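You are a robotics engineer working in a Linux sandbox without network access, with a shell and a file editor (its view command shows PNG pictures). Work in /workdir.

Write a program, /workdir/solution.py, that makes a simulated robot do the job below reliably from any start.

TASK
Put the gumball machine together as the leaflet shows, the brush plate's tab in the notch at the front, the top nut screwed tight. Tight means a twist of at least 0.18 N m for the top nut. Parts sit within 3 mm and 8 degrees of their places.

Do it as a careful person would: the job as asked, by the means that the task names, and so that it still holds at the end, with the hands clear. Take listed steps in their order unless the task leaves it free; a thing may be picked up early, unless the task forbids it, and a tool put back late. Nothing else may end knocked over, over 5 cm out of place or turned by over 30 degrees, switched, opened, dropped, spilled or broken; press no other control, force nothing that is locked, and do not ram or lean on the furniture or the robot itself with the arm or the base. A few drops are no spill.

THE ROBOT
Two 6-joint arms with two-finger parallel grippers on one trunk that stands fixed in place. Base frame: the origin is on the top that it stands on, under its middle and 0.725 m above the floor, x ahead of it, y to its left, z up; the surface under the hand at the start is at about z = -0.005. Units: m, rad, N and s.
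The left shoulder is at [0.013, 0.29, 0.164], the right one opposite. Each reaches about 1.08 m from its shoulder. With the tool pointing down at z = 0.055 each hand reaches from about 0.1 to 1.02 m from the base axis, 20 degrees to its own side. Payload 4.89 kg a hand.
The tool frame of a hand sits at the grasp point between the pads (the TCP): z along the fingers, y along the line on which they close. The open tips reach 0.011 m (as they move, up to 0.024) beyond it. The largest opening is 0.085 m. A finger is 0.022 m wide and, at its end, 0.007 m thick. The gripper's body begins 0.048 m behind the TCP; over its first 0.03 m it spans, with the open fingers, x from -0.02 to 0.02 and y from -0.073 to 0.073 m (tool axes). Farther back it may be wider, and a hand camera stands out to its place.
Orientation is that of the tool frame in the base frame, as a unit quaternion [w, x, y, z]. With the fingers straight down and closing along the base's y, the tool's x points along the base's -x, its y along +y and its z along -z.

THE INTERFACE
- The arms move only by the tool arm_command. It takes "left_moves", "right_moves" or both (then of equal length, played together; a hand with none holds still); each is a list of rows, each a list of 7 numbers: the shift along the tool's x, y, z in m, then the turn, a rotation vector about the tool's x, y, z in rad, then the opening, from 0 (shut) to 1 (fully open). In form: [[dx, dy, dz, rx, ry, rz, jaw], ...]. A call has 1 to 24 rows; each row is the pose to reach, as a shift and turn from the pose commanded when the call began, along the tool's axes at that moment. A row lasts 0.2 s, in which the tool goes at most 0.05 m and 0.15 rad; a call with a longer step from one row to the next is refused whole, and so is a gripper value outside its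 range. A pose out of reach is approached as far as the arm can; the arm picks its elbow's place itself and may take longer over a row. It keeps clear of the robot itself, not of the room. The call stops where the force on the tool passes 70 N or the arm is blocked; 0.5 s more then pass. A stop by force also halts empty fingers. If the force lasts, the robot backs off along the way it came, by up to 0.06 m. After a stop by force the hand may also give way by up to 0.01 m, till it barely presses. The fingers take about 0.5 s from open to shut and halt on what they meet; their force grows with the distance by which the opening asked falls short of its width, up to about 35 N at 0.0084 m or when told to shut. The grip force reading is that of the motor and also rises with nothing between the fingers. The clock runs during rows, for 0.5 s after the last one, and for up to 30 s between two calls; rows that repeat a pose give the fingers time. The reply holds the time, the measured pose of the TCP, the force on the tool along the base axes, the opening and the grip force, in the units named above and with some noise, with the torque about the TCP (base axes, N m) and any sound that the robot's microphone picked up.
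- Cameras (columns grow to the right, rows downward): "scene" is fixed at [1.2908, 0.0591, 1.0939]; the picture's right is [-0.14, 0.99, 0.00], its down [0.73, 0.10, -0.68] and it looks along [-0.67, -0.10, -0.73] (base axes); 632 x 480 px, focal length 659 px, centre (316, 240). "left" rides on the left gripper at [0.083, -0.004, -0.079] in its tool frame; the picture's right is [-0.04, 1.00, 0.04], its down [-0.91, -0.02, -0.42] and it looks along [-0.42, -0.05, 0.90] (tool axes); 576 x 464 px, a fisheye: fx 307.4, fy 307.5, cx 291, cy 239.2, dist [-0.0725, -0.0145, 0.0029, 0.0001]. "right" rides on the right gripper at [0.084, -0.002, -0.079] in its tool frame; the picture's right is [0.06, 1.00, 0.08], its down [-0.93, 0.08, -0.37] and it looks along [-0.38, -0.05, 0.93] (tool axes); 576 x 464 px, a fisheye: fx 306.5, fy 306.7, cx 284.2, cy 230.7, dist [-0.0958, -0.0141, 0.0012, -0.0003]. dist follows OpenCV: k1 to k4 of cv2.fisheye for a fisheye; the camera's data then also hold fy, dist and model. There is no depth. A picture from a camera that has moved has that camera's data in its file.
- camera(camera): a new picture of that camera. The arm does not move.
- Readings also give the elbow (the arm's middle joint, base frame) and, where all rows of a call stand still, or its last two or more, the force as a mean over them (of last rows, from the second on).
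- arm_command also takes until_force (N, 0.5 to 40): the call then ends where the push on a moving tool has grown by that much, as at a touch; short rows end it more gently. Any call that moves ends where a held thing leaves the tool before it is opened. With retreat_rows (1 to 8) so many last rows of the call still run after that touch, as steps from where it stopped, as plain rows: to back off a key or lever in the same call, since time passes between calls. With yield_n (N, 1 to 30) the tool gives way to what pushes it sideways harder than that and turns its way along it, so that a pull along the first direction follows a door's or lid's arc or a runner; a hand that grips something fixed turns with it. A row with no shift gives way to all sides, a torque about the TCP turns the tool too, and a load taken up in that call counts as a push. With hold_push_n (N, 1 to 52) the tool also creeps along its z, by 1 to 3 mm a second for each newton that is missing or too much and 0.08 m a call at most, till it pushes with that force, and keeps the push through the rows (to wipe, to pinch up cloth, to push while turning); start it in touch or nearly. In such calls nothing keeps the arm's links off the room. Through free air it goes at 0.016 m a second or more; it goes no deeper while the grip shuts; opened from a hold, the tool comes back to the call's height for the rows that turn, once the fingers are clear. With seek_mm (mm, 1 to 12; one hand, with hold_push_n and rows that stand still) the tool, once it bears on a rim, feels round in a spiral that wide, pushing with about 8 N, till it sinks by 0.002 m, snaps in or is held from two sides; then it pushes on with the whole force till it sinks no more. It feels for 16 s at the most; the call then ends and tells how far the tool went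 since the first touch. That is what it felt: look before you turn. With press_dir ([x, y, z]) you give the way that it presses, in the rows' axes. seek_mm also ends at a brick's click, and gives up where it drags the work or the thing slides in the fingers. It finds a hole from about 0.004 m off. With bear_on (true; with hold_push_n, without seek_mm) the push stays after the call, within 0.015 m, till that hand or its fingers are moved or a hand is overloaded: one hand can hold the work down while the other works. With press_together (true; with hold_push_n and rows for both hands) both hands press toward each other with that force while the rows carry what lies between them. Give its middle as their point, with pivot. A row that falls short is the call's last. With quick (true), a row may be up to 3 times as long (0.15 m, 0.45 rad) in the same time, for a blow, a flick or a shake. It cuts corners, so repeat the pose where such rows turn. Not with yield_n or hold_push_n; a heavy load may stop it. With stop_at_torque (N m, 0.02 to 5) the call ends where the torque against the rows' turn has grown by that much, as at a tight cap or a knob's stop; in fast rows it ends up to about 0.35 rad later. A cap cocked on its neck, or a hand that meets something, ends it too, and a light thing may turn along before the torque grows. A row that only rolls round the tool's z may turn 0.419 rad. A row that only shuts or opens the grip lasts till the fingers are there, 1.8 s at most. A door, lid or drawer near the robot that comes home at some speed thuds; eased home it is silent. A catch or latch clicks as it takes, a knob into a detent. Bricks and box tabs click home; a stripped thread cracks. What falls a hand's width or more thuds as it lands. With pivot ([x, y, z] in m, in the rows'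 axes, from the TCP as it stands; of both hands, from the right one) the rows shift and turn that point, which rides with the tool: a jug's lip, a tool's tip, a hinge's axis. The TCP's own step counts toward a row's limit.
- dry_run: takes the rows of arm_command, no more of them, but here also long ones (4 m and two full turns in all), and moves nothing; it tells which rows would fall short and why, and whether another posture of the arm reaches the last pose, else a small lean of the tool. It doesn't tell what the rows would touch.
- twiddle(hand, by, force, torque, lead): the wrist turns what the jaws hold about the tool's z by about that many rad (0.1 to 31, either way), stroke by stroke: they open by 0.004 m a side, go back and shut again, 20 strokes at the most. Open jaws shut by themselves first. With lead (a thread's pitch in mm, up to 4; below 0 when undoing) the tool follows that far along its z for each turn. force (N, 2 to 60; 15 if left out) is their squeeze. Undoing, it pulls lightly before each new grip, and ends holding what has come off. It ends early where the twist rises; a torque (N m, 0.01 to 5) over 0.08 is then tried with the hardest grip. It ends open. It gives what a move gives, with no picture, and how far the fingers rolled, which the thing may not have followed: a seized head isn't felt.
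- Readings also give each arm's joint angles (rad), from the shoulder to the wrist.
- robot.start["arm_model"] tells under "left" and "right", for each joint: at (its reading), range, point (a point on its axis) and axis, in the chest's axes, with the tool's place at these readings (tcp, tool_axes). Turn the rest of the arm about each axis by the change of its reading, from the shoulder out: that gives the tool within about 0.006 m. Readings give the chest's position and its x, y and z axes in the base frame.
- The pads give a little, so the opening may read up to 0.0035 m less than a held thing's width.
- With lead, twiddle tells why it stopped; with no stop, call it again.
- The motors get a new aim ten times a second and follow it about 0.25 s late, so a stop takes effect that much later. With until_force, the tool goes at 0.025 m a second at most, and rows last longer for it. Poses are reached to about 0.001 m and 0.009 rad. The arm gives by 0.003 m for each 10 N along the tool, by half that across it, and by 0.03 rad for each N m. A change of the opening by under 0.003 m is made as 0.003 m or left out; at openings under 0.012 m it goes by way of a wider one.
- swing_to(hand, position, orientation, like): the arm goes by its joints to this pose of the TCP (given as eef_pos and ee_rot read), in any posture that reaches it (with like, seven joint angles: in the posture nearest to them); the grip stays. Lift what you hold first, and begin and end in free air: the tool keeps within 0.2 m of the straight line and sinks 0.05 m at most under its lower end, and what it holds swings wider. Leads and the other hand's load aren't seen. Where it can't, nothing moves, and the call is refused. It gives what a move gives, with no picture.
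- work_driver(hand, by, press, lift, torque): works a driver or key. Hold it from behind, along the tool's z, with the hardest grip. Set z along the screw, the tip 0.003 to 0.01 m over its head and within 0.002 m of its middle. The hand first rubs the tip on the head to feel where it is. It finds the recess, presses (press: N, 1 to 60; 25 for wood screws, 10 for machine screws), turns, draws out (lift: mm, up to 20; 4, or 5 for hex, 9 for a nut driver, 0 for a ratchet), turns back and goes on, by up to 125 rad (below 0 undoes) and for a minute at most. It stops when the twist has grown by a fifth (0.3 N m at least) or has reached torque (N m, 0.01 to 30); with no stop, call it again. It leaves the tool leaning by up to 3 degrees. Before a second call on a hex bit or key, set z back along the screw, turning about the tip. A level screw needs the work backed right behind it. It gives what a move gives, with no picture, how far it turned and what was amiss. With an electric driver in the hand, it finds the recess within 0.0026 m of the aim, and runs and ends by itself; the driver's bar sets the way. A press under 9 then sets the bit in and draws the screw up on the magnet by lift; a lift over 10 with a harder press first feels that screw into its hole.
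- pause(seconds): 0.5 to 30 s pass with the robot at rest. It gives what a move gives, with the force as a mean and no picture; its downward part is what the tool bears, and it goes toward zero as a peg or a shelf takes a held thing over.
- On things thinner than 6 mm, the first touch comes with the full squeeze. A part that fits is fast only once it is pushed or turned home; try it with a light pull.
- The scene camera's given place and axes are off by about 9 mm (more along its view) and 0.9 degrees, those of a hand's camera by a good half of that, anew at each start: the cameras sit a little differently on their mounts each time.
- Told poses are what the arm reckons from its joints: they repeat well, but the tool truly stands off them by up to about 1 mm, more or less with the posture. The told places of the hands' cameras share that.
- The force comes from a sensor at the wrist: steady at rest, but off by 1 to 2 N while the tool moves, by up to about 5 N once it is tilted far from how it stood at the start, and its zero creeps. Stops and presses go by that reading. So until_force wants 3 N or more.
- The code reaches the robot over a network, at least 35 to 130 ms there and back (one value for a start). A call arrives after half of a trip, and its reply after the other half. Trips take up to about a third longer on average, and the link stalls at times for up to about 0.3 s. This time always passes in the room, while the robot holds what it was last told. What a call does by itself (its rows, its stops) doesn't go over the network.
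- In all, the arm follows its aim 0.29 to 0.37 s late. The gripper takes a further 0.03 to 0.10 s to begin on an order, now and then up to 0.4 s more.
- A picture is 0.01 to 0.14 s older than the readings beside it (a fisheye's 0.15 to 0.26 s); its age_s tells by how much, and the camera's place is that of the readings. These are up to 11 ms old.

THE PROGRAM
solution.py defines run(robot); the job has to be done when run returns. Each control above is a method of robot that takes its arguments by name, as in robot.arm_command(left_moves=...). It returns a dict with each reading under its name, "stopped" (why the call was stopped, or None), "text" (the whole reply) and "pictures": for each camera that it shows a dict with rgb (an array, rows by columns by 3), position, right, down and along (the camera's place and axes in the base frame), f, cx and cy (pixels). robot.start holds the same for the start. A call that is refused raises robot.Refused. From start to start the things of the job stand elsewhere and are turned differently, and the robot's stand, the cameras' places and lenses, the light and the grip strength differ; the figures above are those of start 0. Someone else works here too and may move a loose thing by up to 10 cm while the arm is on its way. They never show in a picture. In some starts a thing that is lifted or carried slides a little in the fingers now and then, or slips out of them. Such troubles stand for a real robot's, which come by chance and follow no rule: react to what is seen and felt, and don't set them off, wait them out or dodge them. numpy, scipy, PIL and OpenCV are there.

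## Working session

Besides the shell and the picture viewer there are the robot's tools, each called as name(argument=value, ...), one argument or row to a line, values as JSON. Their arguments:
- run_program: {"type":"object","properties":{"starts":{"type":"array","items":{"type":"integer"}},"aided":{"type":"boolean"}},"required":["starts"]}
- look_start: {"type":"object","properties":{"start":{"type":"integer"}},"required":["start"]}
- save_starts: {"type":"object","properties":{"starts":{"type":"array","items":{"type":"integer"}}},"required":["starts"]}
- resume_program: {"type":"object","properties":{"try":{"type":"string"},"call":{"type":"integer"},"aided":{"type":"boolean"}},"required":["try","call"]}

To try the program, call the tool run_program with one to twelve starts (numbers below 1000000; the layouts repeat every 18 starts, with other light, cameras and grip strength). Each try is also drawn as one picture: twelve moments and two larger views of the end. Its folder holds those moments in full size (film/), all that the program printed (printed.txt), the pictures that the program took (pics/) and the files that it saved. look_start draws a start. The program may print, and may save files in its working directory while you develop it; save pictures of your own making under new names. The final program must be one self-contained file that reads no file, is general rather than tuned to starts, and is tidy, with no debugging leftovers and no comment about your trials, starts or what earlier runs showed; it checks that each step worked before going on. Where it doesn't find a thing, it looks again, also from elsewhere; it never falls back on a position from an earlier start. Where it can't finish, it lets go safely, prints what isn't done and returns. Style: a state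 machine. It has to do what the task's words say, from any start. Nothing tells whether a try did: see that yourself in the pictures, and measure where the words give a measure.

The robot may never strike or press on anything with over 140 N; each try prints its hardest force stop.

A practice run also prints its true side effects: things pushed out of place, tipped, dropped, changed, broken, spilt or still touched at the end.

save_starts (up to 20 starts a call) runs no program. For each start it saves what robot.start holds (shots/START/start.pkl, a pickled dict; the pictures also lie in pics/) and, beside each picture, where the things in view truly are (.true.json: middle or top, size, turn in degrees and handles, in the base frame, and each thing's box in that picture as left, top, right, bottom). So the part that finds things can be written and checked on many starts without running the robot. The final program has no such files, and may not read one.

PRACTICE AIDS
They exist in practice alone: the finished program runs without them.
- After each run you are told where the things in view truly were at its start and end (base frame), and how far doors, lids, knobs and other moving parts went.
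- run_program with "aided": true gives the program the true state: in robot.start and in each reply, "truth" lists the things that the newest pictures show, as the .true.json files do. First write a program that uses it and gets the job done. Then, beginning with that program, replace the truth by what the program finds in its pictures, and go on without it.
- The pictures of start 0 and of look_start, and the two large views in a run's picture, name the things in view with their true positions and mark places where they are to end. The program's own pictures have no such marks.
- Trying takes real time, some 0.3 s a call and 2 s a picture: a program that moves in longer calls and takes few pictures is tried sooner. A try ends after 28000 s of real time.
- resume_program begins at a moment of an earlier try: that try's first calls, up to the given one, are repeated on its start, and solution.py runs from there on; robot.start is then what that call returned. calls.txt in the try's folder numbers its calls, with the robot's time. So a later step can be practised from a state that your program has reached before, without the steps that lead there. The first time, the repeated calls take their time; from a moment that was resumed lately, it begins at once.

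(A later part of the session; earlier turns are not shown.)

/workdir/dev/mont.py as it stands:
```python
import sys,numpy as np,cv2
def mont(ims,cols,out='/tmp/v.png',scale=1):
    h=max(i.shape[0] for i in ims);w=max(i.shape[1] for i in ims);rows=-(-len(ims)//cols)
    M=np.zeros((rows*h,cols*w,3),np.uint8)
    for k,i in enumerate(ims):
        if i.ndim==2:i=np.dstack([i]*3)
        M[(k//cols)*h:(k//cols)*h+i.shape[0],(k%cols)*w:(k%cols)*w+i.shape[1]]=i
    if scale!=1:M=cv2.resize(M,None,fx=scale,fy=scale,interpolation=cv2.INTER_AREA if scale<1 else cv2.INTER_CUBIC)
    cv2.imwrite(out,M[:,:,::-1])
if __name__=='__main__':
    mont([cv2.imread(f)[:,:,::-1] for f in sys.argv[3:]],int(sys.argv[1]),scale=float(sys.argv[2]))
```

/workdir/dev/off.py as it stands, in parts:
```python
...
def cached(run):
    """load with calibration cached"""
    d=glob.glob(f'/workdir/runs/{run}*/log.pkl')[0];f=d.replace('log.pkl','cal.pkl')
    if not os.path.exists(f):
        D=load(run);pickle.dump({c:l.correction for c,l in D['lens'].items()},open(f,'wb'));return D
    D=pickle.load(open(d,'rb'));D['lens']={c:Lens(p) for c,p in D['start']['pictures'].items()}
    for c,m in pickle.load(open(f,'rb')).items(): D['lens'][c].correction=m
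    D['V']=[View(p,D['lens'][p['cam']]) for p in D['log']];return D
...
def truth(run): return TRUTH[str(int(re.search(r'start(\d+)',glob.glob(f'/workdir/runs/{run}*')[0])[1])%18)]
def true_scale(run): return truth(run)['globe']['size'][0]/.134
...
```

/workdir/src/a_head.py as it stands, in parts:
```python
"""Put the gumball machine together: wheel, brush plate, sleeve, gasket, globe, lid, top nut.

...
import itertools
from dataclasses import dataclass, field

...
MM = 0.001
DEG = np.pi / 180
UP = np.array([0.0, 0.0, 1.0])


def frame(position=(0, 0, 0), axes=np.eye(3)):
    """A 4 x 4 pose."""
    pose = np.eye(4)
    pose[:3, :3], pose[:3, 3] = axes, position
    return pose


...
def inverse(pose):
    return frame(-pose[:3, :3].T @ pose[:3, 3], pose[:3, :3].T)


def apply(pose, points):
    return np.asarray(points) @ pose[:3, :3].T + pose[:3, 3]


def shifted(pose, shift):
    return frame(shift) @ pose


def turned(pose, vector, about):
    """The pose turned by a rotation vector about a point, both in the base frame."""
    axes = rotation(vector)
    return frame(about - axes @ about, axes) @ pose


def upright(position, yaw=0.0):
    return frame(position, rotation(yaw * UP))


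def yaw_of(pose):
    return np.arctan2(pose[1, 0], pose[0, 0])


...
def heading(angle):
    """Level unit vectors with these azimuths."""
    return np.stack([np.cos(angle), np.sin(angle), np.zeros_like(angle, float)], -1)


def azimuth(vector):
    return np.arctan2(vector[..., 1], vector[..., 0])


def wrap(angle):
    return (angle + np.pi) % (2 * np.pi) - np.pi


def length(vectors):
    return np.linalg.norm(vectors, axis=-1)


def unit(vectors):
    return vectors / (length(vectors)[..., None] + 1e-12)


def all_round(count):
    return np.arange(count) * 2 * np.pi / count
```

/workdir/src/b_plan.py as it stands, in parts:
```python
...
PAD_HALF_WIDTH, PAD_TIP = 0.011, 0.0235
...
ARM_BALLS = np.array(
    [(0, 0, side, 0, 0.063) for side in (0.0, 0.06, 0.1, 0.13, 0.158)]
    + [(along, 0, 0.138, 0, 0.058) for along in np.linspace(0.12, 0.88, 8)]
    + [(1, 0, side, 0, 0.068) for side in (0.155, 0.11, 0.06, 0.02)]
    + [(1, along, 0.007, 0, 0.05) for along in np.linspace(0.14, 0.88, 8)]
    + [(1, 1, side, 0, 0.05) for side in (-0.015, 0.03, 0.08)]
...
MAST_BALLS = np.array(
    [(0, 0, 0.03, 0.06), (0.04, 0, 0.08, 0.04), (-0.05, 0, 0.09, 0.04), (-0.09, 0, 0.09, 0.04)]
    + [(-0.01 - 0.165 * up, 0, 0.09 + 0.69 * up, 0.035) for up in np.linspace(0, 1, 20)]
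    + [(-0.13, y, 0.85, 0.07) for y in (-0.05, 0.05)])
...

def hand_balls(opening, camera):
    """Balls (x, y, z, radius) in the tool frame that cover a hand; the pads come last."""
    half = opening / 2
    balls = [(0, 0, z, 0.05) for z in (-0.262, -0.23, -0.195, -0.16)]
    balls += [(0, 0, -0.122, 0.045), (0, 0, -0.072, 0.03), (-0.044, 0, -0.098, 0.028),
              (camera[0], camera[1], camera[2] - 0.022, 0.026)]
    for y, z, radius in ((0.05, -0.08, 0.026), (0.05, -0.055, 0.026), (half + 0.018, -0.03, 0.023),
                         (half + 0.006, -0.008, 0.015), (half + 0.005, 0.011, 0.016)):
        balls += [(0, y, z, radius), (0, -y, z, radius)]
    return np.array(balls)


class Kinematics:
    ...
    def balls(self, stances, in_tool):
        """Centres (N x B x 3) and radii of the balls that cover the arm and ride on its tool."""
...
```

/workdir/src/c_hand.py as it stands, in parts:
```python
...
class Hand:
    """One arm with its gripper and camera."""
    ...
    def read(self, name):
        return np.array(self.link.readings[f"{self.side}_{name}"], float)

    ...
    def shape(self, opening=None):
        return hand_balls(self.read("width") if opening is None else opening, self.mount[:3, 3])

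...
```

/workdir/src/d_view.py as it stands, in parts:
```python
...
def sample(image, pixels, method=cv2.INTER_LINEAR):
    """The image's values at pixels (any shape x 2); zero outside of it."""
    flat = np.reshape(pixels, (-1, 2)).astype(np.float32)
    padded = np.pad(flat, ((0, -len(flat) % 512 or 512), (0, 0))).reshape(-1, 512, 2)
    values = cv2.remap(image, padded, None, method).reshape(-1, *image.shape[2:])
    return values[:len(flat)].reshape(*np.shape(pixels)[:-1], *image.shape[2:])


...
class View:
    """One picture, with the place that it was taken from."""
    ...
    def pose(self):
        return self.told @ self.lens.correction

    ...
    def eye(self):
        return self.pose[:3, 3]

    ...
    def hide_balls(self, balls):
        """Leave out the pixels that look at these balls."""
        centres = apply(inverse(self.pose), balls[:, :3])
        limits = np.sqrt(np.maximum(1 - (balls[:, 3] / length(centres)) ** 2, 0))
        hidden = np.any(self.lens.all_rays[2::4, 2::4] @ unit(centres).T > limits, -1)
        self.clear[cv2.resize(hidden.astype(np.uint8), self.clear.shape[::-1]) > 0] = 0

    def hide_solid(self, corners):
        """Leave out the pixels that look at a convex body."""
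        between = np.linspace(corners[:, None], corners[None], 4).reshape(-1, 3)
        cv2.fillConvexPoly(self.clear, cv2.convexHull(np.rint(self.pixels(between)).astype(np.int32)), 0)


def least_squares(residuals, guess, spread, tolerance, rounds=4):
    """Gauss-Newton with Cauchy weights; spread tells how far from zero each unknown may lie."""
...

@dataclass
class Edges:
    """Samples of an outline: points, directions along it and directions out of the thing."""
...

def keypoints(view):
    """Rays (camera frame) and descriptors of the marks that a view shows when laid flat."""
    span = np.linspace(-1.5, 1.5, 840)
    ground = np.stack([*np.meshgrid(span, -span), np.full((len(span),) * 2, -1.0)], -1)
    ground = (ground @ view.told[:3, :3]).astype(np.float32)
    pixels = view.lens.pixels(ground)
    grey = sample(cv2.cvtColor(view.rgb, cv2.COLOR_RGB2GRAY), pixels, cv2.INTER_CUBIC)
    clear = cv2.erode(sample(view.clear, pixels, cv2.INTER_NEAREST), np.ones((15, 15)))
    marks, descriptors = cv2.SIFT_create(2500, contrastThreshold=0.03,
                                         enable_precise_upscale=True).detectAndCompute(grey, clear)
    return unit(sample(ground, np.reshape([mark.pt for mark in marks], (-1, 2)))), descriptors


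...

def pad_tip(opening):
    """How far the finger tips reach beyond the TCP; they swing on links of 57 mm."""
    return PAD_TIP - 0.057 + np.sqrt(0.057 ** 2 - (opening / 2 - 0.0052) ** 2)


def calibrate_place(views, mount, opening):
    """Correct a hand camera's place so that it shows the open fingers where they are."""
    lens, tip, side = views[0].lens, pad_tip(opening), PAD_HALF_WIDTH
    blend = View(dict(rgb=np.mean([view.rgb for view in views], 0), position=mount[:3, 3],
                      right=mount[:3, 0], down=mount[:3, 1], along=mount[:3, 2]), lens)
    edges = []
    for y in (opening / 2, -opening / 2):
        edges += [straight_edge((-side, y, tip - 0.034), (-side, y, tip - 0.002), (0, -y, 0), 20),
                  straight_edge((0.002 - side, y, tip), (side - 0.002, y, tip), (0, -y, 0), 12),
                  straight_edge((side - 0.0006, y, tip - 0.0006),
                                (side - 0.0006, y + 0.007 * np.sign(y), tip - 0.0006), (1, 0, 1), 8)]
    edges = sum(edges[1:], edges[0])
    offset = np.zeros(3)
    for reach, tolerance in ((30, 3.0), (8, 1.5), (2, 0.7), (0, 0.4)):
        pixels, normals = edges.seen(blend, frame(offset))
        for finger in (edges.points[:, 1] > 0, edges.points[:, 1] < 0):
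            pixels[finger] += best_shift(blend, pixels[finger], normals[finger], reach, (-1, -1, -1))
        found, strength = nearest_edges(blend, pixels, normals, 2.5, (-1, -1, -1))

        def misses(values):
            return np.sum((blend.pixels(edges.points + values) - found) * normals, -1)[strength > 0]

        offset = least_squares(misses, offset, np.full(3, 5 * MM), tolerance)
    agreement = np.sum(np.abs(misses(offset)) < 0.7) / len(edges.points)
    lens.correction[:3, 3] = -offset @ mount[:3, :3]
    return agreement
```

View /tmp/v.png

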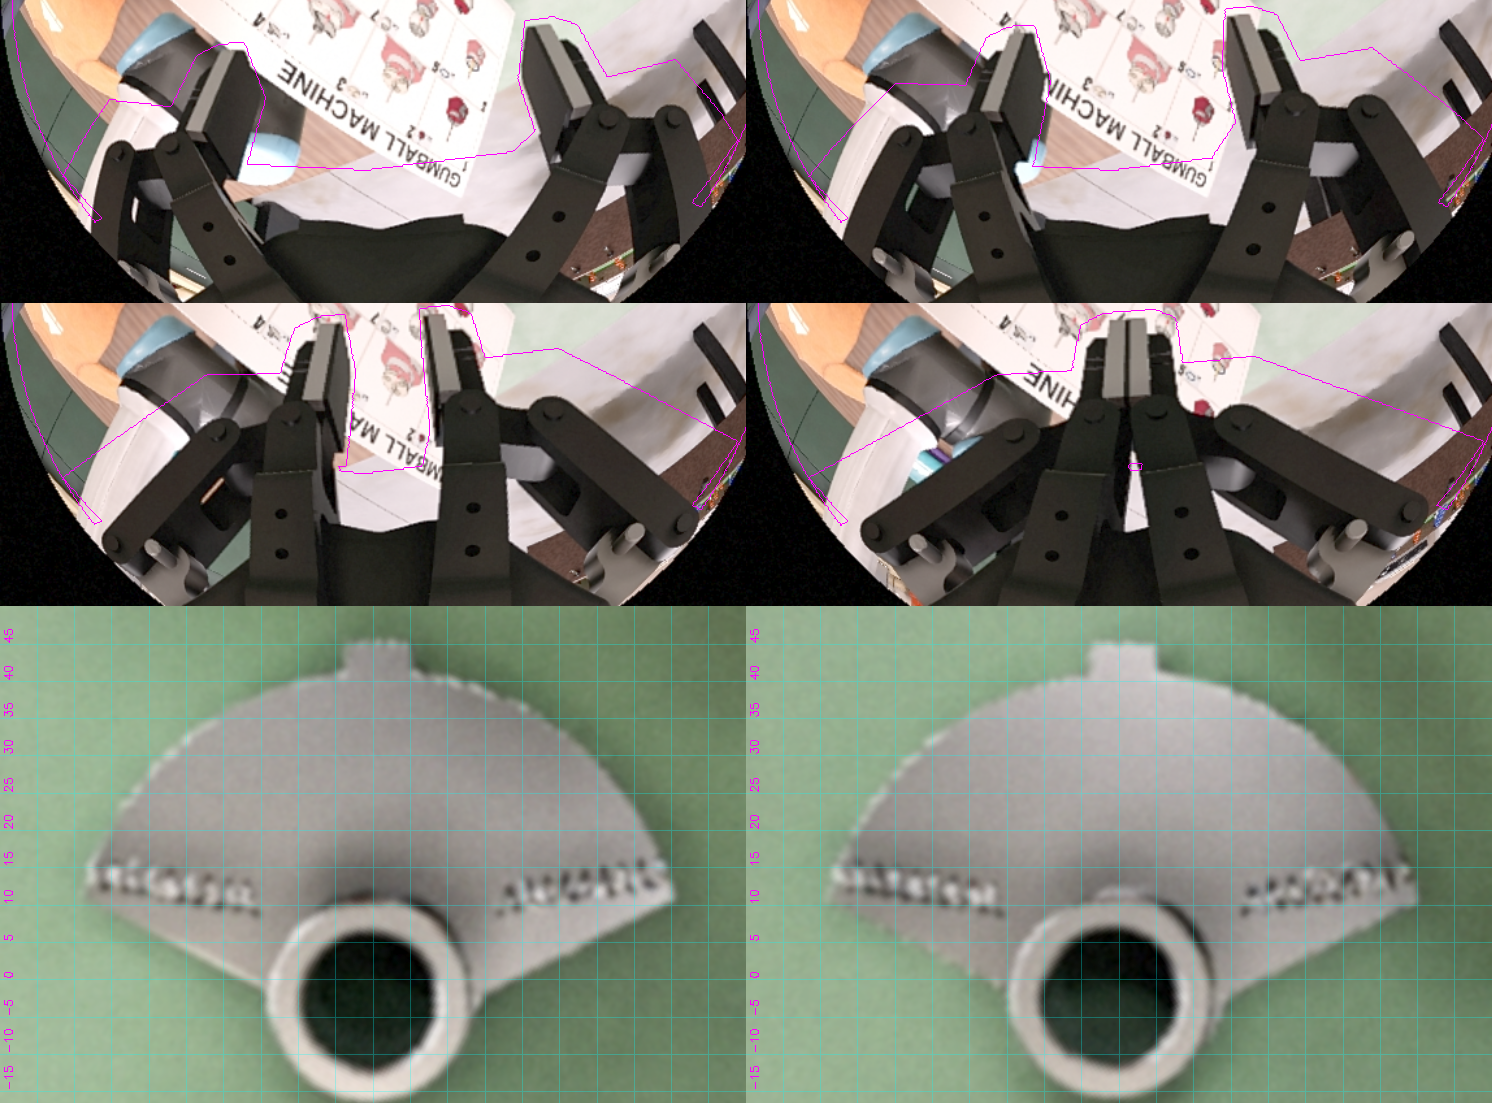

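```bash
cd /workdir; python3 - <<'E'
s=open('src/d_view.py').read()
a=s.index('@dataclass\nclass Edges');b=s.index('def keypoints')
s=s[:a]+'''# A shade weighs red, green and blue. At an edge it falls outward; with ANY, each change counts.
# With a fourth number of 1, a thin line of that shade is meant instead of an edge.
ANY, BRIGHT, DARK = (0, 0, 0, 0), (0.4, 0.4, 0.4, 0), (-0.4, -0.4, -0.4, 0)
RED, BLUE, YELLOW, WHITE = (1, -1, 0, 0), (-0.2, -0.8, 1, 0), (1, 0, -1, 0), (0.5, 0, 0.5, 0)
SHADOW, DARK_LINE, PALE_LINE, ANY_LINE = (0, -1.5, 0, 0), (0, -1.5, 0, 1), (0, 0.5, 0.5, 1), (0, 0, 0, 1)


@dataclass
class Edges:
    """Samples of an outline: points, directions along it and out of the thing, and shades."""
    points: np.ndarray
    along: np.ndarray
    outward: np.ndarray
    shades: np.ndarray

    def __post_init__(self):
        for name, values in vars(self).items():
            setattr(self, name, np.broadcast_to(values, (len(self.points), np.shape(values)[-1])))

    def __add__(self, other):
        return Edges(*map(np.concatenate, zip(vars(self).values(), vars(other).values())))

    def __getitem__(self, chosen):
        return Edges(*(values[chosen] for values in vars(self).values()))

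    def seen(self, view, pose):
        """Their pixels, and their outward normals in the picture, with the thing at that pose."""
        pixels, ahead, outside = view.pixels(apply(pose, [
            self.points, self.points + 0.1 * MM * self.along, self.points + 0.1 * MM * self.outward]))
        normals = unit(ahead - pixels) @ QUARTER_TURN
        return pixels, normals * np.sign(np.sum(normals * (outside - pixels), -1, keepdims=True))


def joined(edges):
    return sum(edges[1:], edges[0])


def straight_edge(first, last, outward, shade, count):
    return Edges(np.linspace(first, last, count + 2)[1:-1], unit(np.subtract(last, first)), outward, shade)


def edge_strength(view, pixels, normals, shades):
    """How much the picture looks like these edges or lines at these pixels."""
    def colours(offset):
        return sample(view.smooth, pixels + offset * normals)

    change = colours(-0.75) - colours(0.75)
    if shades[..., 3].any():
        change = np.where(shades[..., 3:], colours(0) - (colours(-2) + colours(2)) / 2, change)
    weights = shades[..., :3]
    strength = np.where(weights.any(-1), np.sum(change * weights, -1), 0.7 * length(change))
    return strength * sample(view.clear, pixels, cv2.INTER_NEAREST)


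def nearest_edges(view, pixels, normals, shades, reach):
    """The places of the edges within reach along the normals, and their strengths (0: none)."""
    steps = np.arange(-reach, reach + 0.1, 0.5)
    spots = pixels[:, None] + steps[:, None] * normals[:, None]
    strength = edge_strength(view, spots, normals[:, None], shades[:, None])
    before, middle, after = strength[:, :-2], strength[:, 1:-1], strength[:, 2:]
    peaks = np.where((middle >= before) & (middle > after) & (before > 0) & (after > 0), middle, 0)
    best = np.arange(len(pixels)), np.argmax(peaks / (1 + (steps[1:-1] / reach) ** 2), 1)
    fine = 0.25 * (before - after)[best] / np.minimum((before - 2 * middle + after)[best], -1e-6)
    return spots[:, 1:-1][best] + np.clip(fine, -0.5, 0.5)[:, None] * normals, peaks[best]


def best_shift(view, pixels, normals, shades, reach):
    """The shift of a whole outline, within reach, that lays it on the most edges."""
    best, step = np.zeros(2), 1.5 if reach > 8 else 1.0
    for span in (np.arange(-reach, reach + 0.1, step), np.arange(-1, 1.1, 0.5)):
        shifts = best + np.stack(np.meshgrid(span, span), -1).reshape(-1, 2)
        strength = edge_strength(view, pixels + shifts[:, None], normals, shades)
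        best = shifts[np.argmax(np.sqrt(np.clip(strength, 0, 40)).sum(1))]
    return best


'''+s[b:]
a=s.index('def pad_tip');
s=s[:a]+'''def calibrate_place(views, mount, opening):
    """Correct a hand camera's place so that it shows the open fingers where they are."""
    lens, tip, side = views[0].lens, pad_tip(opening), PAD_HALF_WIDTH
    blend = View(dict(rgb=np.mean([view.rgb for view in views], 0), position=mount[:3, 3],
                      right=mount[:3, 0], down=mount[:3, 1], along=mount[:3, 2]), lens)
    edges = joined([edge for y in (opening / 2, -opening / 2) for edge in (
        straight_edge((-side, y, tip - 0.034), (-side, y, tip - 0.002), (0, -y, 0), DARK, 20),
        straight_edge((0.002 - side, y, tip), (side - 0.002, y, tip), (0, -y, 0), DARK, 12),
        straight_edge((side - 0.0006, y, tip - 0.0006), (side - 0.0006, 1.165 * y, tip - 0.0006),
                      (1, 0, 1), DARK, 8))])
    offset = np.zeros(3)
    for reach, tolerance in ((30, 3.0), (8, 1.5), (2, 0.7), (0, 0.4)):
        pixels, normals = edges.seen(blend, frame(offset))
        for finger in (edges.points[:, 1] > 0, edges.points[:, 1] < 0):
            pixels[finger] += best_shift(blend, pixels[finger], normals[finger], edges.shades[finger], reach)
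        found, strength = nearest_edges(blend, pixels, normals, edges.shades, 2.5)

        def misses(values):
            return np.sum((blend.pixels(edges.points + values) - found) * normals, -1)[strength > 0]

        offset = least_squares(misses, offset, np.full(3, 5 * MM), tolerance)
    lens.correction[:3, 3] = -offset @ mount[:3, :3]
    return np.sum(np.abs(misses(offset)) < 0.7) / len(edges.points)
'''
open('src/d_view.py','w').write(s)
s=open('src/a_head.py').read()
s=s.replace("UP = np.array([0.0, 0.0, 1.0])\n","UP = np.array([0.0, 0.0, 1.0])\nQUARTER_TURN = np.array([[0, 1], [-1, 0]])\n")
s=s.replace("from dataclasses import dataclass, field","from dataclasses import dataclass, field, replace")
open('src/a_head.py','w').write(s)
s=open('src/b_plan.py').read()
s=s.replace('''def hand_balls(opening, camera):''','''def pad_tip(opening):
    """How far the finger tips reach beyond the TCP; they swing on links of 57 mm."""
    return PAD_TIP - 0.057 + np.sqrt(0.057 ** 2 - (opening / 2 - 0.0052) ** 2)


def finger_solids(opening):
    """Corners (tool frame) of convex bodies that cover what a hand's camera sees of the hand."""
    half, tip = opening / 2, pad_tip(opening) + 0.0005
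    pad = 0.0115, [(half, tip), (half + 0.008, tip), (half + 0.014, tip - 0.005),
                   (half + 0.014, tip - 0.04), (half, tip - 0.04)]
    inner_link = 0.02, [(half + 0.003, tip - 0.038), (half + 0.016, tip - 0.038), (0.025, -0.065), (0.003, -0.06)]
    outer_link = 0.011, [(half + 0.01, tip - 0.04), (half + 0.03, tip - 0.04), (0.078, -0.06), (0.02, -0.07)]
    palm = 0.016, [(0, -0.047), (0.03, -0.047), (0.06, -0.08), (0, -0.08)]
    return [np.array([(x, side * y, z) for x in (-depth, depth) for y, z in corners])
            for depth, corners in (pad, inner_link, outer_link, palm) for side in (1, -1)]


def hand_balls(opening, camera):''')
open('src/b_plan.py','w').write(s)
E
cat > src/e_parts.py <<'E'


# ---------------------------------------------------------------------------------------------
# The parts' outlines, and their fit to pictures
#
# Sizes here are in mm, for a machine of scale 1; the true scale is found at each start. A part's
# frame lies on its axis at its foot, with z up and x toward the front (notch, tab).
# ---------------------------------------------------------------------------------------------

def circle(radius, squareness=2):
    """A contour round the axis; a radius below zero makes it that of a hole."""
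    ring = heading(np.sign(radius) * all_round(int(np.clip(abs(radius) * 2.5, 20, 72))))[:, :2]
    return abs(radius) * ring / np.linalg.norm(ring, squareness, axis=1, keepdims=True)


def polyline(*corners, step=3):
    legs = [np.linspace(first, last, int(length(np.subtract(last, first)) / step) + 2)[:-1]
            for first, last in zip(corners, corners[1:])]
    return np.concatenate(legs + [corners[-1:]])


def arc(radius, first, last):
    return radius * heading(np.linspace(first, last, int((last - first) / 4) + 2) * DEG)[:, :2]


@dataclass
class Wall:
    """An upright wall, by its level contour with the material on the left."""
    contour: np.ndarray
    bottom: float
    top: float
    shade: tuple
    closed: bool = True

    def edges(self, eye):
        """Its outline from above: the foot where it faces the eye, else the top, and the flanks."""
        corners = np.pad(self.contour * MM, ((0, 0), (0, 1)))
        corners = np.concatenate([corners, corners[:self.closed]])
        points, along = (corners[1:] + corners[:-1]) / 2, unit(np.diff(corners, axis=0))
        outward = np.cross(along, UP)
        facing = np.sum((eye - points) * outward, -1) > 0
        points[:, 2] = np.where(facing, self.bottom, self.top) * MM
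        flanks = np.flatnonzero(facing != np.roll(facing, 1)) if self.closed else []
        return joined([Edges(points, along, outward, self.shade)] + [
            straight_edge(corners[at] + self.bottom * MM * UP, corners[at] + self.top * MM * UP, outward[at],
                          self.shade, int((self.top - self.bottom) * length(unit(eye)[:2]) / 3)) for at in flanks])

    def support(self, normals):
        """Where planes with these normals touch the wall, if it is round."""
        signed = length(self.contour[0]) * np.sign(self.contour[1, 1])
        return MM * (signed * unit(normals * [1, 1, 0]) + np.where(normals[:, 2:] > 0, self.top, self.bottom) * UP)


@dataclass
class Ball:
    """A sphere on the axis, of which only a belt is there."""
    radius: float
    middle: float
    belt: float
    shade: tuple

    def edges(self, eye):
        centre, radius = self.middle * MM * UP, self.radius * MM
        toward, share = unit(eye - centre), min(radius / length(eye - centre), 1)
        ring = heading(all_round(120))[:, :2] @ np.linalg.svd(toward[None])[2][1:]
        outward = share * toward + np.sqrt(1 - share ** 2) * ring
        edges = Edges(centre + radius * outward, np.cross(toward, ring), outward, self.shade)
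        return edges[np.abs(outward[:, 2]) * self.radius < self.belt / 2]

    def support(self, normals):
        return MM * (self.middle * UP + self.radius * normals)


@dataclass(eq=False)
class Part:
    """mark is the round feature by which the part is found; column (radius, top) hides what lies behind it."""
    name: str
    radius: float
    height: float
    features: list
    mark: object
    column: tuple = (0, 0)
    keyed: bool = False

    def edges(self, eye):
        edges = joined([feature.edges(eye) for feature in self.features])
        (radius, top), sight = np.array(self.column) * MM, eye - edges.points
        nearest = -np.sum(edges.points[:, :2] * sight[:, :2], -1) / (length(sight[:, :2]) ** 2 + 1e-12)
        share = np.minimum(nearest, (top - edges.points[:, 2]) / np.maximum(sight[:, 2], 1e-6))
        behind = (share > 0) & (length((edges.points + share[:, None] * sight)[:, :2]) < radius)
        return edges[~behind | (length(edges.points[:, :2]) < radius + 0.5 * MM)]


def marked(name, radius, height, features, **more):
    return Part(name, radius, height, features, features[0], **more)


WHEEL = marked("candy wheel", 41.3, 27.4, [
    Wall(circle(41.3), 0, 11.5, WHITE), Wall(circle(-3.25), 27.4, 27.4, BRIGHT)])
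PLATE = marked("brush plate", 45.3, 17, [
    Wall(circle(-8.2), 17, 17, BRIGHT), Wall(circle(11.8), 17, 17, ANY),
    Wall(arc(41.3, -73, -8), 1, 1, ANY, False), Wall(arc(41.3, 8, 73), 1, 1, ANY, False),
    Wall(polyline((41.5, -4.5), (45.3, -4.5), (45.3, 4.5), (41.5, 4.5), step=1.5), 1, 1, ANY, False),
    Wall(polyline((10.6, 39.9), (-2.5, 13.5), step=2), 1, 1, ANY, False),
    Wall(polyline((-2.5, -13.5), (10.6, -39.9), step=2), 1, 1, ANY, False)], column=(12, 17), keyed=True)
SLEEVE = marked("rod sleeve", 14.1, 80, [
    Wall(circle(14.1), 0, 4.2, YELLOW), Wall(circle(7.1), 4.2, 80, YELLOW),
    Wall(circle(-3.1), 80, 80, BRIGHT)], column=(7.5, 80))
GASKET = marked("gasket", 54.3, 7.4, [Wall(circle(54.3), 0, 7.4, BLUE), Wall(circle(-46.9), 0, 7.4, BLUE)])
GLOBE = Part("globe", 67, 115, [Ball(64.3, 57.5, 84, DARK_LINE)], Ball(67, 57.5, 84, SHADOW))
LID = marked("lid", 52.5, 31, [Wall(circle(52.5), 2, 9.3, RED), Wall(circle(-3.2), 31, 31, BRIGHT)])
NUT = marked("top nut", 12, 24, [Wall(circle(11.3), 24, 24, ANY)])
BASE = Part("base", 82, 227, [
    Wall(circle(43.85), 94, 94, PALE_LINE), Wall(circle(57.5, 4), 67, 67, RED), Wall(circle(66, 4), 0, 9, RED),
    Wall(circle(2.7), 150, 227, ANY)], Wall(circle(42.3), 94, 94, RED), keyed=True)


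@dataclass
class Thing:
    """A part somewhere. seen tells how many of its outlines were in sight, agreement their share on edges."""
    part: Part
    pose: np.ndarray
    scale: float
    seen: float = 0.0
    agreement: float = 0.0

    @property
    def position(self):
        return self.pose[:3, 3]

    @property
    def sized(self):
        return self.pose @ np.diag([self.scale] * 3 + [1])

    def point(self, height):
        return apply(self.sized, height * MM * UP)

    def outline(self, view):
        """The edges that a view can show of it, with their pixels and normals, and their share of all."""
        edges = self.part.edges(apply(inverse(self.pose), view.eye) / self.scale)
        pixels, normals = edges.seen(view, self.sized)
        clear = sample(view.clear, pixels, cv2.INTER_NEAREST) > 0
        return edges[clear], pixels[clear], normals[clear], clear.mean()

    def judged(self, views):
        """The thing with its agreement: edges count where they lie on the outline and run along it."""
        seen = agreed = 0.0
        for view in views:
            edges, pixels, normals, share = self.outline(view)
            if share > 0.3:
                found, strength = nearest_edges(view, pixels, normals, edges.shades, 1.5)
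                across = np.abs(edge_strength(view, found, normals @ QUARTER_TURN, edges.shades))
                seen += share
                agreed += share * np.mean(np.clip((strength - 1.5 * across - 1) / 3, 0, 1))
        return replace(self, seen=seen, agreement=agreed / (seen + 1e-9))

    def fitted(self, views, spread, reach, pivot=None):
        """The thing moved onto the edges that the views show within reach of its outline.

        spread tells how far it may shift (3 numbers), turn about the pivot (3) and grow (1).
        """
        pivot = self.position if pivot is None else pivot
        spread = np.array(spread, float)
        free = np.eye(7)[spread > 0]

        def moved(values):
            change = values @ free
            return replace(self, pose=shifted(turned(self.pose, change[3:6], pivot), change[:3]),
                           scale=self.scale + change[6])

        def misses(values):
            sized = moved(values).sized
            return np.concatenate([np.sum((view.pixels(apply(sized, points)) - found) * normals, -1)
                                   for view, points, found, normals in matches] + [[]])

        values = np.zeros(len(free))
        for leap, step, tolerance in ((reach, 3, 2.0), (0, 3, 1.0), (0, 2, 0.6), (0, 2, 0.4)):
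            thing, matches = moved(values), []
            for view in views:
                edges, pixels, normals, share = thing.outline(view)
                if share > 0.3:
                    if leap:
                        distance = length(view.eye - thing.point(self.part.height / 2))
                        pixels += best_shift(view, pixels, normals, edges.shades,
                                             np.ceil(leap * view.lens.focal[0] / distance))
                    found, strength = nearest_edges(view, pixels, normals, edges.shades, step)
                    matches.append((view, *(array[strength > 2] for array in (edges.points, found, normals))))
            values = least_squares(misses, values, spread[spread > 0], tolerance, 2)
        return moved(values).judged(views)
E
cat >> dev/off.py <<'E'
NAMES={'candy wheel':WHEEL,'brush plate':PLATE,'rod sleeve':SLEEVE,'gasket':GASKET,'globe':GLOBE,'gumball machine lid':LID,'top nut':NUT,'gumball machine base':BASE}
def true_thing(run,name):
    t=truth(run)[name];k=true_scale(run);a=(t['yaw']-90)*DEG;c=np.array(t['centre'])-{'brush plate':.0165,'gumball machine base':.0063}.get(name,0)*k*heading(np.array(a));c[2]=t['foot_top_z'][0]
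    return Thing(NAMES[name],upright(c,a),k)
class FakeLink: pass
def masked(run):
    D=cached(run);L=FakeLink();L.readings=D['start'];H={s:Hand(L,s) for s in('left','right')}
    for p,v in zip(D['log'],D['V']):
        L.readings=p['readings']
        for s,h in H.items():
            if s==p['cam']:
                v.hide_balls(h.balls()[:2+len(ARM_BALLS)])
                for c in finger_solids(h.read('width')): v.hide_solid(apply(h.pose(),c))
            else: v.hide_balls(h.balls())
        v.hide_balls(MAST_BALLS)
    D['HV']=[v for p,v in zip(D['log'],D['V']) if p['cam']!='scene' and p['tag'] in('start','around')];D['H']=H;return D
def overlay(v,ths,r=None,size=380):
    ths=ths if isinstance(ths,list) else [ths];P=np.concatenate([t.outline(v)[1] for t in ths]);c=np.rint((P.min(0)+P.max(0))/2) if len(P) else np.array([288,232]);r=r or (int(np.ptp(P,axis=0).max()/2+8) if len(P) else 200);K=size/(2*r)
    im=cv2.resize(cv2.getRectSubPix(v.rgb,(2*r,2*r),tuple(map(float,c+.5))),(size,size),interpolation=cv2.INTER_CUBIC)
    for t in ths:
        e,px,nr,_=t.outline(v)
        if not len(px): continue
        fo,st=nearest_edges(v,px,nr,e.shades,1.5)
        for p,s in zip(px,st): cv2.circle(im,tuple(np.rint(((p-c-.5+r)*K-.5)*8).astype(int).tolist()),8,(0,255,255) if s>3 else (255,0,255),-1,cv2.LINE_AA,3)
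    return im
E
cat > /tmp/a.py <<'E'
exec(open('/workdir/dev/off.py').read())
ims=[]
for run in('006','008'):
    D=masked(run)
    for n in NAMES:
        V=[v for p,v in zip(D['log'],D['V']) if p['tag'].startswith(n)]
        if not V: continue
        t=true_thing(run,n);t0=time.time();f=t.fitted(V,[.01,.01,.01,0,0,.1*t.part.keyed,.05],.003)
        print(n,(f.position-t.position)*1e3,'yaw %.2f'%(wrap(yaw_of(f.pose)-yaw_of(t.pose))/DEG),'%.4f'%f.scale,[round(float(f.judged([v]).agreement),2) for v in V],'%.2fs'%(time.time()-t0))
        print('   single',[((f.fitted([v],[.01,.01,0,0,0,.1*t.part.keyed,0],.003).position-f.position)[:2]*1e3).round(2).tolist() for v in V])
        ims+=[overlay(v,f,size=300) for v in (V if 'base' in n else (V[0],V[2]))]
mont(ims[:20],5)
E
rm -f /tmp/v.png; python3 /tmp/a.py
```

```text
brush plate [-0.6736 -0.0868  1.5709] yaw -0.05 0.9924 [0.86, 0.83, 0.82, 0.82, 0.65] 0.05s
   single [[0.04, -0.17], [0.13, 0.13], [-0.01, -0.08], [-0.14, 0.23], [0.37, -0.18]]
rod sleeve [-0.7301  1.2459  2.0919] yaw 0.00 0.9853 [0.83, 0.87, 0.81, 0.8, 0.53] 0.04s
   single [[-0.21, 0.19], [-0.15, -0.02], [0.09, 0.02], [0.11, -0.04], [-0.5, -0.01]]
globe [-0.5599  1.1156  1.3624] yaw 0.00 0.9921 [0.86, 0.87, 0.82, 0.92, 0.9, 0.9] 0.04s
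   single [[-0.14, 0.28], [-0.07, 0.08], [0.18, -0.51], [0.25, -0.33], [-0.04, 0.02], [-0.12, -0.04]]
gumball machine lid [0.4028 0.8431 0.8   ] yaw 0.00 1.0012 [1.0, 1.0, 0.73, 0.75, 0.65] 0.04s
   single [[0.07, -0.01], [-0.17, 0.02], [0.04, 0.12], [0.27, -0.19], [0.24, -0.07]]
top nut [-0.5278  0.1329  0.9183] yaw 0.00 0.9711 [0.93, 1.0, 0.79, 0.72, 0.71] 0.03s
   single [[0.06, 0.22], [0.03, -0.04], [-0.08, -0.17], [-0.3, -0.2], [-0.15, 0.49]]
candy wheel [-0.2829  0.6824  0.2831] yaw 0.00 0.9982 [1.0, 1.0, 0.91, 1.0] 0.03s
   single [[-0.28, 0.32], [0.14, -0.15], [-0.19, -0.07], [0.19, -0.04]]
gasket [-0.0102 -0.1318  0.5616] yaw 0.00 0.9981 [0.84, 0.87, 0.95, 0.82, 0.87, 0.79, 0.81] 0.05s
   single [[-0.06, 0.01], [0.22, 0.49], [-0.1, 0.08], [-0.21, -0.33], [-0.31, -0.41], [-0.14, -0.09], [0.23, 0.01]]
gumball machine base [-0.2384  0.6952 -0.2041] yaw 0.57 1.0039 [0.69, 0.61, 0.57, 0.51, 0.49, 0.68, 0.63] 0.09s
   single [[0.09, 0.38], [-0.11, -0.16], [-0.08, 0.37], [-0.38, -0.85], [-0.05, -0.66], [0.07, 0.41], [0.01, -0.08]]
```

View /tmp/v.png

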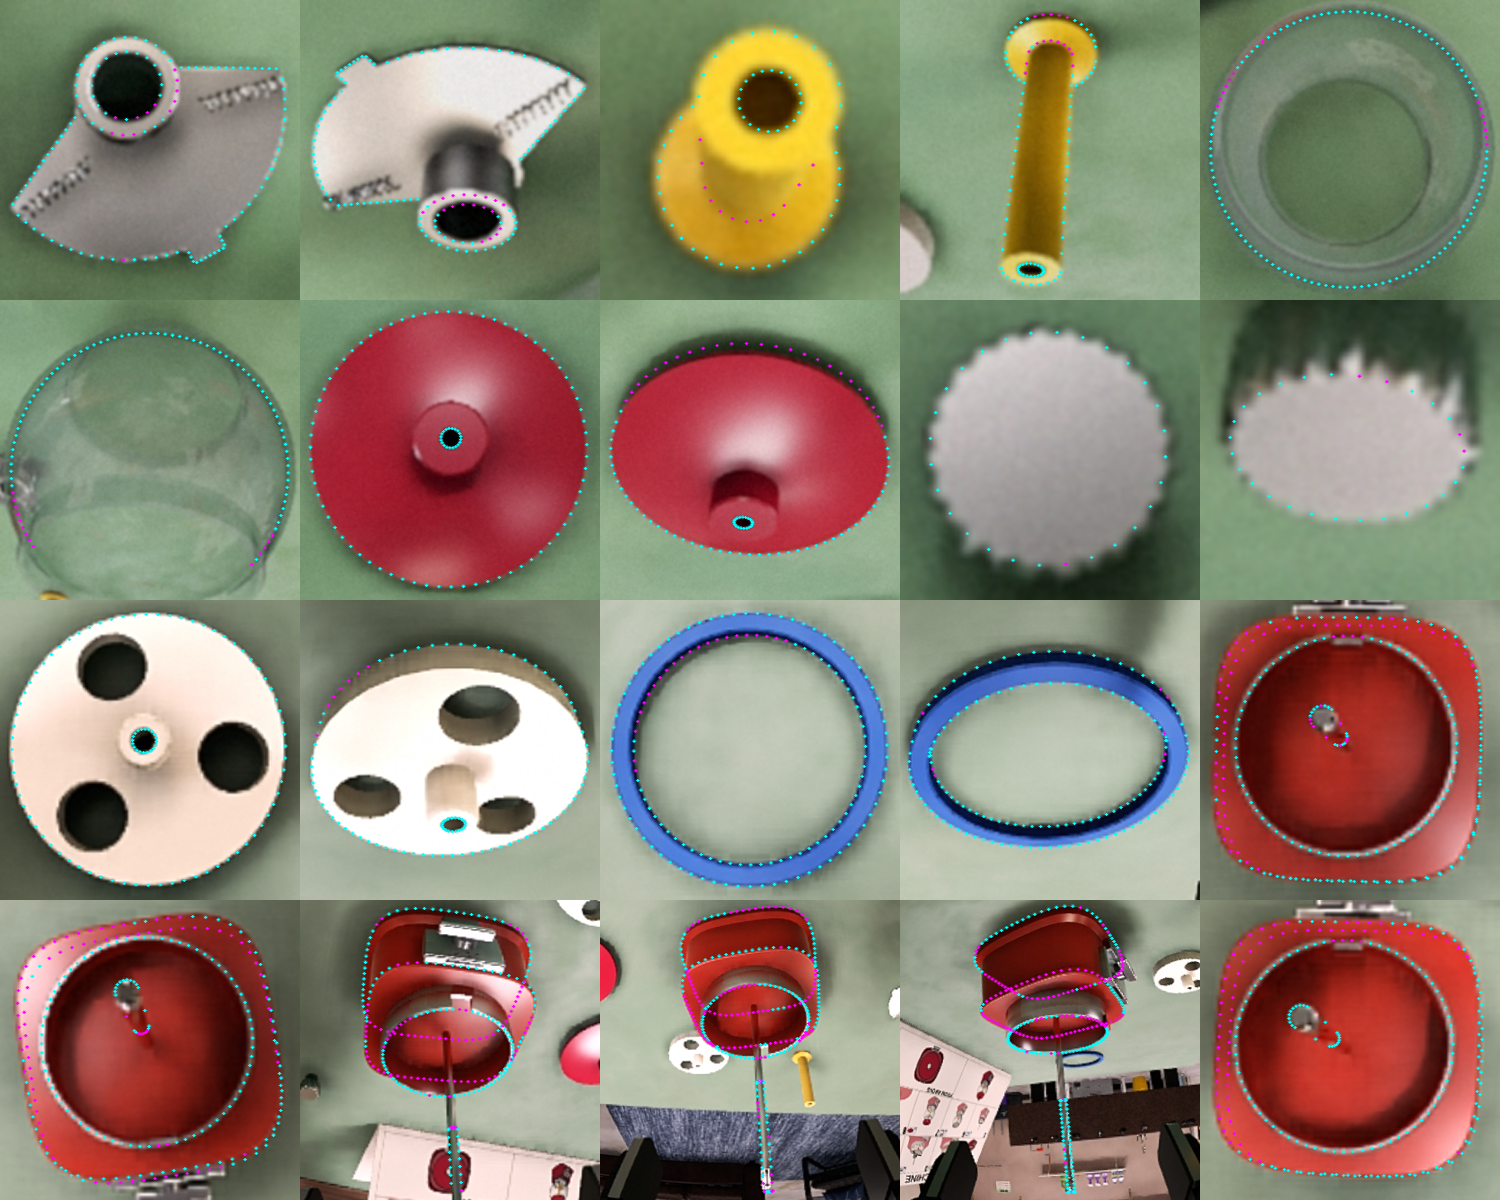

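```bash
cd /workdir; python3 - <<'E'
s=open('src/e_parts.py').read()
a=s.index('@dataclass\nclass Wall');b=s.index('@dataclass\nclass Ball')
s=s[:a]+'''def at_height(contour, height):
    return np.column_stack([contour, np.full(len(contour), height)])


@dataclass
class Rim:
    """A level edge, by its contour with the material on the left."""
    contour: np.ndarray
    height: float
    shade: tuple

    def edges(self, eye):
        corners = MM * at_height(self.contour, self.height)
        along = unit(np.diff(corners, axis=0))
        return Edges((corners[1:] + corners[:-1]) / 2, along, np.cross(along, UP), self.shade)

    def support(self, normals):
        """Where planes with these normals touch the rim, if it is round."""
        radius = length(self.contour[0]) * np.sign(self.contour[1, 1])
        return MM * (radius * unit(normals * [1, 1, 0]) + self.height * UP)


@dataclass
class Shaft:
    """The two flanks of a cylinder on the axis."""
    radius: float
    bottom: float
    top: float
    shade: tuple

    def edges(self, eye):
        count = int((self.top - self.bottom) * length(unit(eye - self.top * MM * UP)[:2]) / 2)
        spread = np.arccos(min(self.radius * MM / (length(eye[:2]) + 1e-9), 1))
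        return joined([straight_edge(MM * (self.radius * side + self.bottom * UP),
                                     MM * (self.radius * side + self.top * UP), side, self.shade, count)
                       for side in heading(azimuth(eye) + np.array([-spread, spread]))])


@dataclass
class Hull:
    """The silhouette of a convex body, by its corners."""
    corners: np.ndarray
    shade: tuple
    step: float = 5

    def edges(self, eye):
        corners = MM * self.corners
        axes = np.linalg.svd((corners.mean(0) - eye)[None])[2]
        rays = (corners - eye) @ axes.T
        order = cv2.convexHull(np.float32(rays[:, 1:] / rays[:, :1]), returnPoints=False)[:, 0]
        sides = corners[np.roll(order, -1)] - corners[order]
        ends = np.cumsum(length(sides))
        way = np.arange(0, ends[-1], self.step * MM)
        side = np.searchsorted(ends, way)
        along = unit(sides[side])
        points = (corners[order] + sides)[side] - (ends[side] - way)[:, None] * along
        outward = np.cross(along, unit(points - eye))
        return Edges(points, along, outward * np.sign(outward @ (eye - corners.mean(0)))[:, None], self.shade)


'''+s[b:]
a=s.index('WHEEL = marked');b=s.index('@dataclass\nclass Thing')
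s=s[:a]+'''WHEEL = marked("candy wheel", 41.3, 27.4, [Rim(circle(41.3), 11.5, WHITE), Rim(circle(-3.25), 27.4, BRIGHT)])
PLATE = marked("brush plate", 45.3, 17, [
    Rim(circle(-8.2), 17, BRIGHT), Rim(circle(11.8), 17, ANY),
    Rim(arc(41.3, -73, -8), 1.5, ANY), Rim(arc(41.3, 8, 73), 1.5, ANY),
    Rim(polyline((41.5, -4.5), (45.3, -4.5), (45.3, 4.5), (41.5, 4.5), step=1.5), 1.5, ANY),
    Rim(polyline((10.6, 39.9), (-2.5, 13.5), step=2), 1.5, ANY),
    Rim(polyline((-2.5, -13.5), (10.6, -39.9), step=2), 1.5, ANY)], column=(12, 17), keyed=True)
SLEEVE = marked("rod sleeve", 14.1, 80, [
    Rim(circle(14.1), 4.2, YELLOW), Shaft(7.1, 15, 80, YELLOW), Rim(circle(7.1), 80, YELLOW),
    Rim(circle(-3.1), 80, BRIGHT)], column=(7.5, 80))
GASKET = marked("gasket", 54.3, 7.4, [Rim(circle(54.3), 7.4, BLUE), Rim(circle(-46.9), 7.4, BLUE)])
GLOBE = Part("globe", 67, 115, [Ball(64.3, 57.5, 84, DARK_LINE)], Ball(67, 57.5, 84, SHADOW))
LID = marked("lid", 52.5, 31, [Rim(circle(52.5), 9.3, RED), Rim(circle(-3.2), 31, BRIGHT)])
NUT = marked("top nut", 12, 24, [Rim(circle(11.1), 24, ANY)])
BASE = Part("base", 82, 227, [
    Rim(circle(43.85), 94, PALE_LINE), Shaft(2.8, 150, 227, ANY), Rim(circle(2.5), 227, ANY),
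    Hull(np.concatenate([at_height(circle(half, 4), height) for half, height in ((66, 1), (66, 9), (57.5, 67))]),
         RED)], Rim(circle(42.3), 94, RED), keyed=True)


'''+s[b:]
open('src/e_parts.py','w').write(s)
E
cat > /tmp/a.py <<'E'
exec(open('/workdir/dev/off.py').read())
from scipy.optimize import minimize
def tune(name,V,pose,make,x0,P0):
    def cost(x):
        t=Thing(replace(P0,features=[make(*x)]),pose,1.);c=0
        for v in V:
            e,px,nr,sh=t.outline(v)
            if len(px): c+=np.sqrt(np.maximum(edge_strength(v,px,nr,e.shades),0)+1).mean()
        return -c/len(V)
    r=minimize(cost,x0,method='Nelder-Mead',options=dict(initial_simplex=np.vstack([x0,x0+np.eye(len(x0))*.6]),xatol=.02,fatol=1e-3));print('  ',name,x0,'->',r.x.round(2),'%.2f %.2f'%(cost(x0),r.fun))
for run,z in(('006',-.0051),('008',-.0056)):
    D=masked(run)
    for n in NAMES:
        V=[v for p,v in zip(D['log'],D['V']) if p['tag'].startswith(n) and '-52' not in p['tag']]
        if not V: continue
        t=true_thing(run,n);f=t.fitted(V,[.01,.01,.01,0,0,.1*t.part.keyed,.05],.003)
        print(n,(f.position-t.position)*1e3,'yaw %.2f'%(wrap(yaw_of(f.pose)-yaw_of(t.pose))/DEG),'%.4f'%f.scale,[round(float(f.judged([v]).agreement),2) for v in V])
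        P=f.pose.copy();P[2,3]=z
        for F in t.part.features:
            if isinstance(F,Rim) and F.contour[0,1]==0: tune('rim',V,P,lambda r,h:Rim(F.contour*r/F.contour[0,0],h,F.shade),np.array([F.contour[0,0],F.height]),t.part)
            if isinstance(F,Ball): tune('ball',V,P,lambda r,h:replace(F,radius=r,middle=h),np.array([F.radius,F.middle]),t.part)
            if isinstance(F,Hull): tune('hull',V,P,lambda a,h0,h1,b,h2,p,q:Hull(np.concatenate([at_height(circle(a,p),h0),at_height(circle(a,p),h1),at_height(circle(b,q),h2)]),RED),np.array([66,1,9,57.5,67,4,4.]),t.part)
        if n=='globe':
            tune('open',V[:2],P,lambda r:Rim(circle(-r),0,(0,-1,1.5,0)),np.array([47.]),t.part)
            for r0,h0,sh in((47,115,DARK_LINE),(50,115,ANY),(47,102,ANY),(47,13,ANY),(47,0,ANY)): tune('neck',V,P,lambda r,h:Rim(circle(r),h,sh),np.array([r0,h0*1.]),t.part)
            for r0,sh in((47,DARK_LINE),(50,SHADOW)):
                for h in(0,103): tune('flank',V[2:],P,lambda r:Shaft(r,h,h+12,sh),np.array([r0*1.]),t.part)
        if n=='brush plate': tune('arc',V,P,lambda r,h:Rim(arc(r,-73,73),h,ANY),np.array([41.3,1.5]),t.part)
E
sed -i 's/ring = heading(np.sign(radius) \* all_round(int(np.clip(abs(radius) \* 2.5, 20, 72))))\[:, :2\]/ring = heading(np.sign(radius) * np.linspace(0, 2 * np.pi, int(np.clip(abs(radius) * 2.5, 25, 73))))[:, :2]/' src/e_parts.py; python3 /tmp/a.py
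```

```text
brush plate [-0.6697 -0.0581  1.183 ] yaw -0.00 0.9940 [0.91, 0.83, 0.89, 0.91]
   rim [ 8.2 17. ] -> [ 8.25 16.71] -8.64 -8.76
   rim [11.8 17. ] -> [12.04 16.73] -6.35 -6.62
   arc [41.3  1.5] -> [41.17  2.  ] -5.63 -5.95
rod sleeve [-0.7691  1.3135  0.3063] yaw 0.00 1.0062 [0.84, 0.89, 0.94, 0.92]
   rim [14.1  4.2] -> [14.3   3.36] -6.96 -7.05
   rim [ 7.1 80. ] -> [ 7.17 79.84] -5.42 -5.43
   rim [ 3.1 80. ] -> [ 3.13 79.95] -8.61 -8.61
globe [-0.562   1.1062  1.3954] yaw 0.00 0.9921 [0.86, 0.86, 0.82, 0.92, 0.9]
   ball [64.3 57.5] -> [63.83 57.73] -3.15 -3.50
   open [47.] -> [50.6] -2.15 -2.62
   neck [ 47. 115.] -> [ 45.65 114.38] -1.34 -2.26
   neck [ 50. 115.] -> [ 49.62 114.88] -2.85 -2.94
   neck [ 47. 102.] -> [ 49.88 103.99] -2.49 -3.11
   neck [47. 13.] -> [46.51 12.12] -2.83 -2.93
   neck [47.  0.] -> [45.92  2.75] -2.37 -2.43
   flank [47.] -> [46.64] -1.95 -1.99
   flank [47.] -> [45.88] -1.37 -3.32
   flank [50.] -> [50.04] -1.36 -1.36
   flank [50.] -> [50.68] -3.10 -3.35
gumball machine lid [0.3874 0.8235 0.5842] yaw 0.00 1.0033 [1.0, 1.0, 0.91, 0.98]
   rim [52.5  9.3] -> [52.73  8.9 ] -6.82 -6.87
   rim [ 3.2 31. ] -> [ 3.22 30.91] -6.90 -6.90
top nut [-0.4169  0.1697  0.6544] yaw 0.00 0.9897 [0.92, 1.0, 0.73, 0.57]
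   rim [11.1 24. ] -> [11.04 23.18] -5.62 -5.83
candy wheel [-0.2526  0.641   0.1763] yaw 0.00 1.0004 [1.0, 1.0, 1.0, 0.99]
   rim [41.3 11.5] -> [41.29 11.3 ] -8.09 -8.14
   rim [ 3.25 27.4 ] -> [ 3.32 27.14] -10.64 -10.79
gasket [-0.1124 -0.1616 -0.382 ] yaw 0.00 0.9955 [0.89, 0.68, 0.96, 0.89, 0.83, 0.74]
   rim [54.3  7.4] -> [54.43  6.64] -6.16 -6.27
   rim [46.9  7.4] -> [46.12  6.26] -4.81 -5.82
gumball machine base [-0.3186  0.5863 -0.1618] yaw 1.46 1.0033 [0.83, 0.78, 0.67, 0.59, 0.79, 0.82]
   rim [43.85 94.  ] -> [43.97 93.  ] -6.25 -6.48
   rim [  2.5 227. ] -> [  2.44 226.27] -5.08 -5.19
   hull [66.   1.   9.  57.5 67.   4.   4. ] -> [65.6   0.89  7.94 58.35 68.33  3.74  4.08] -5.86 -6.49
```

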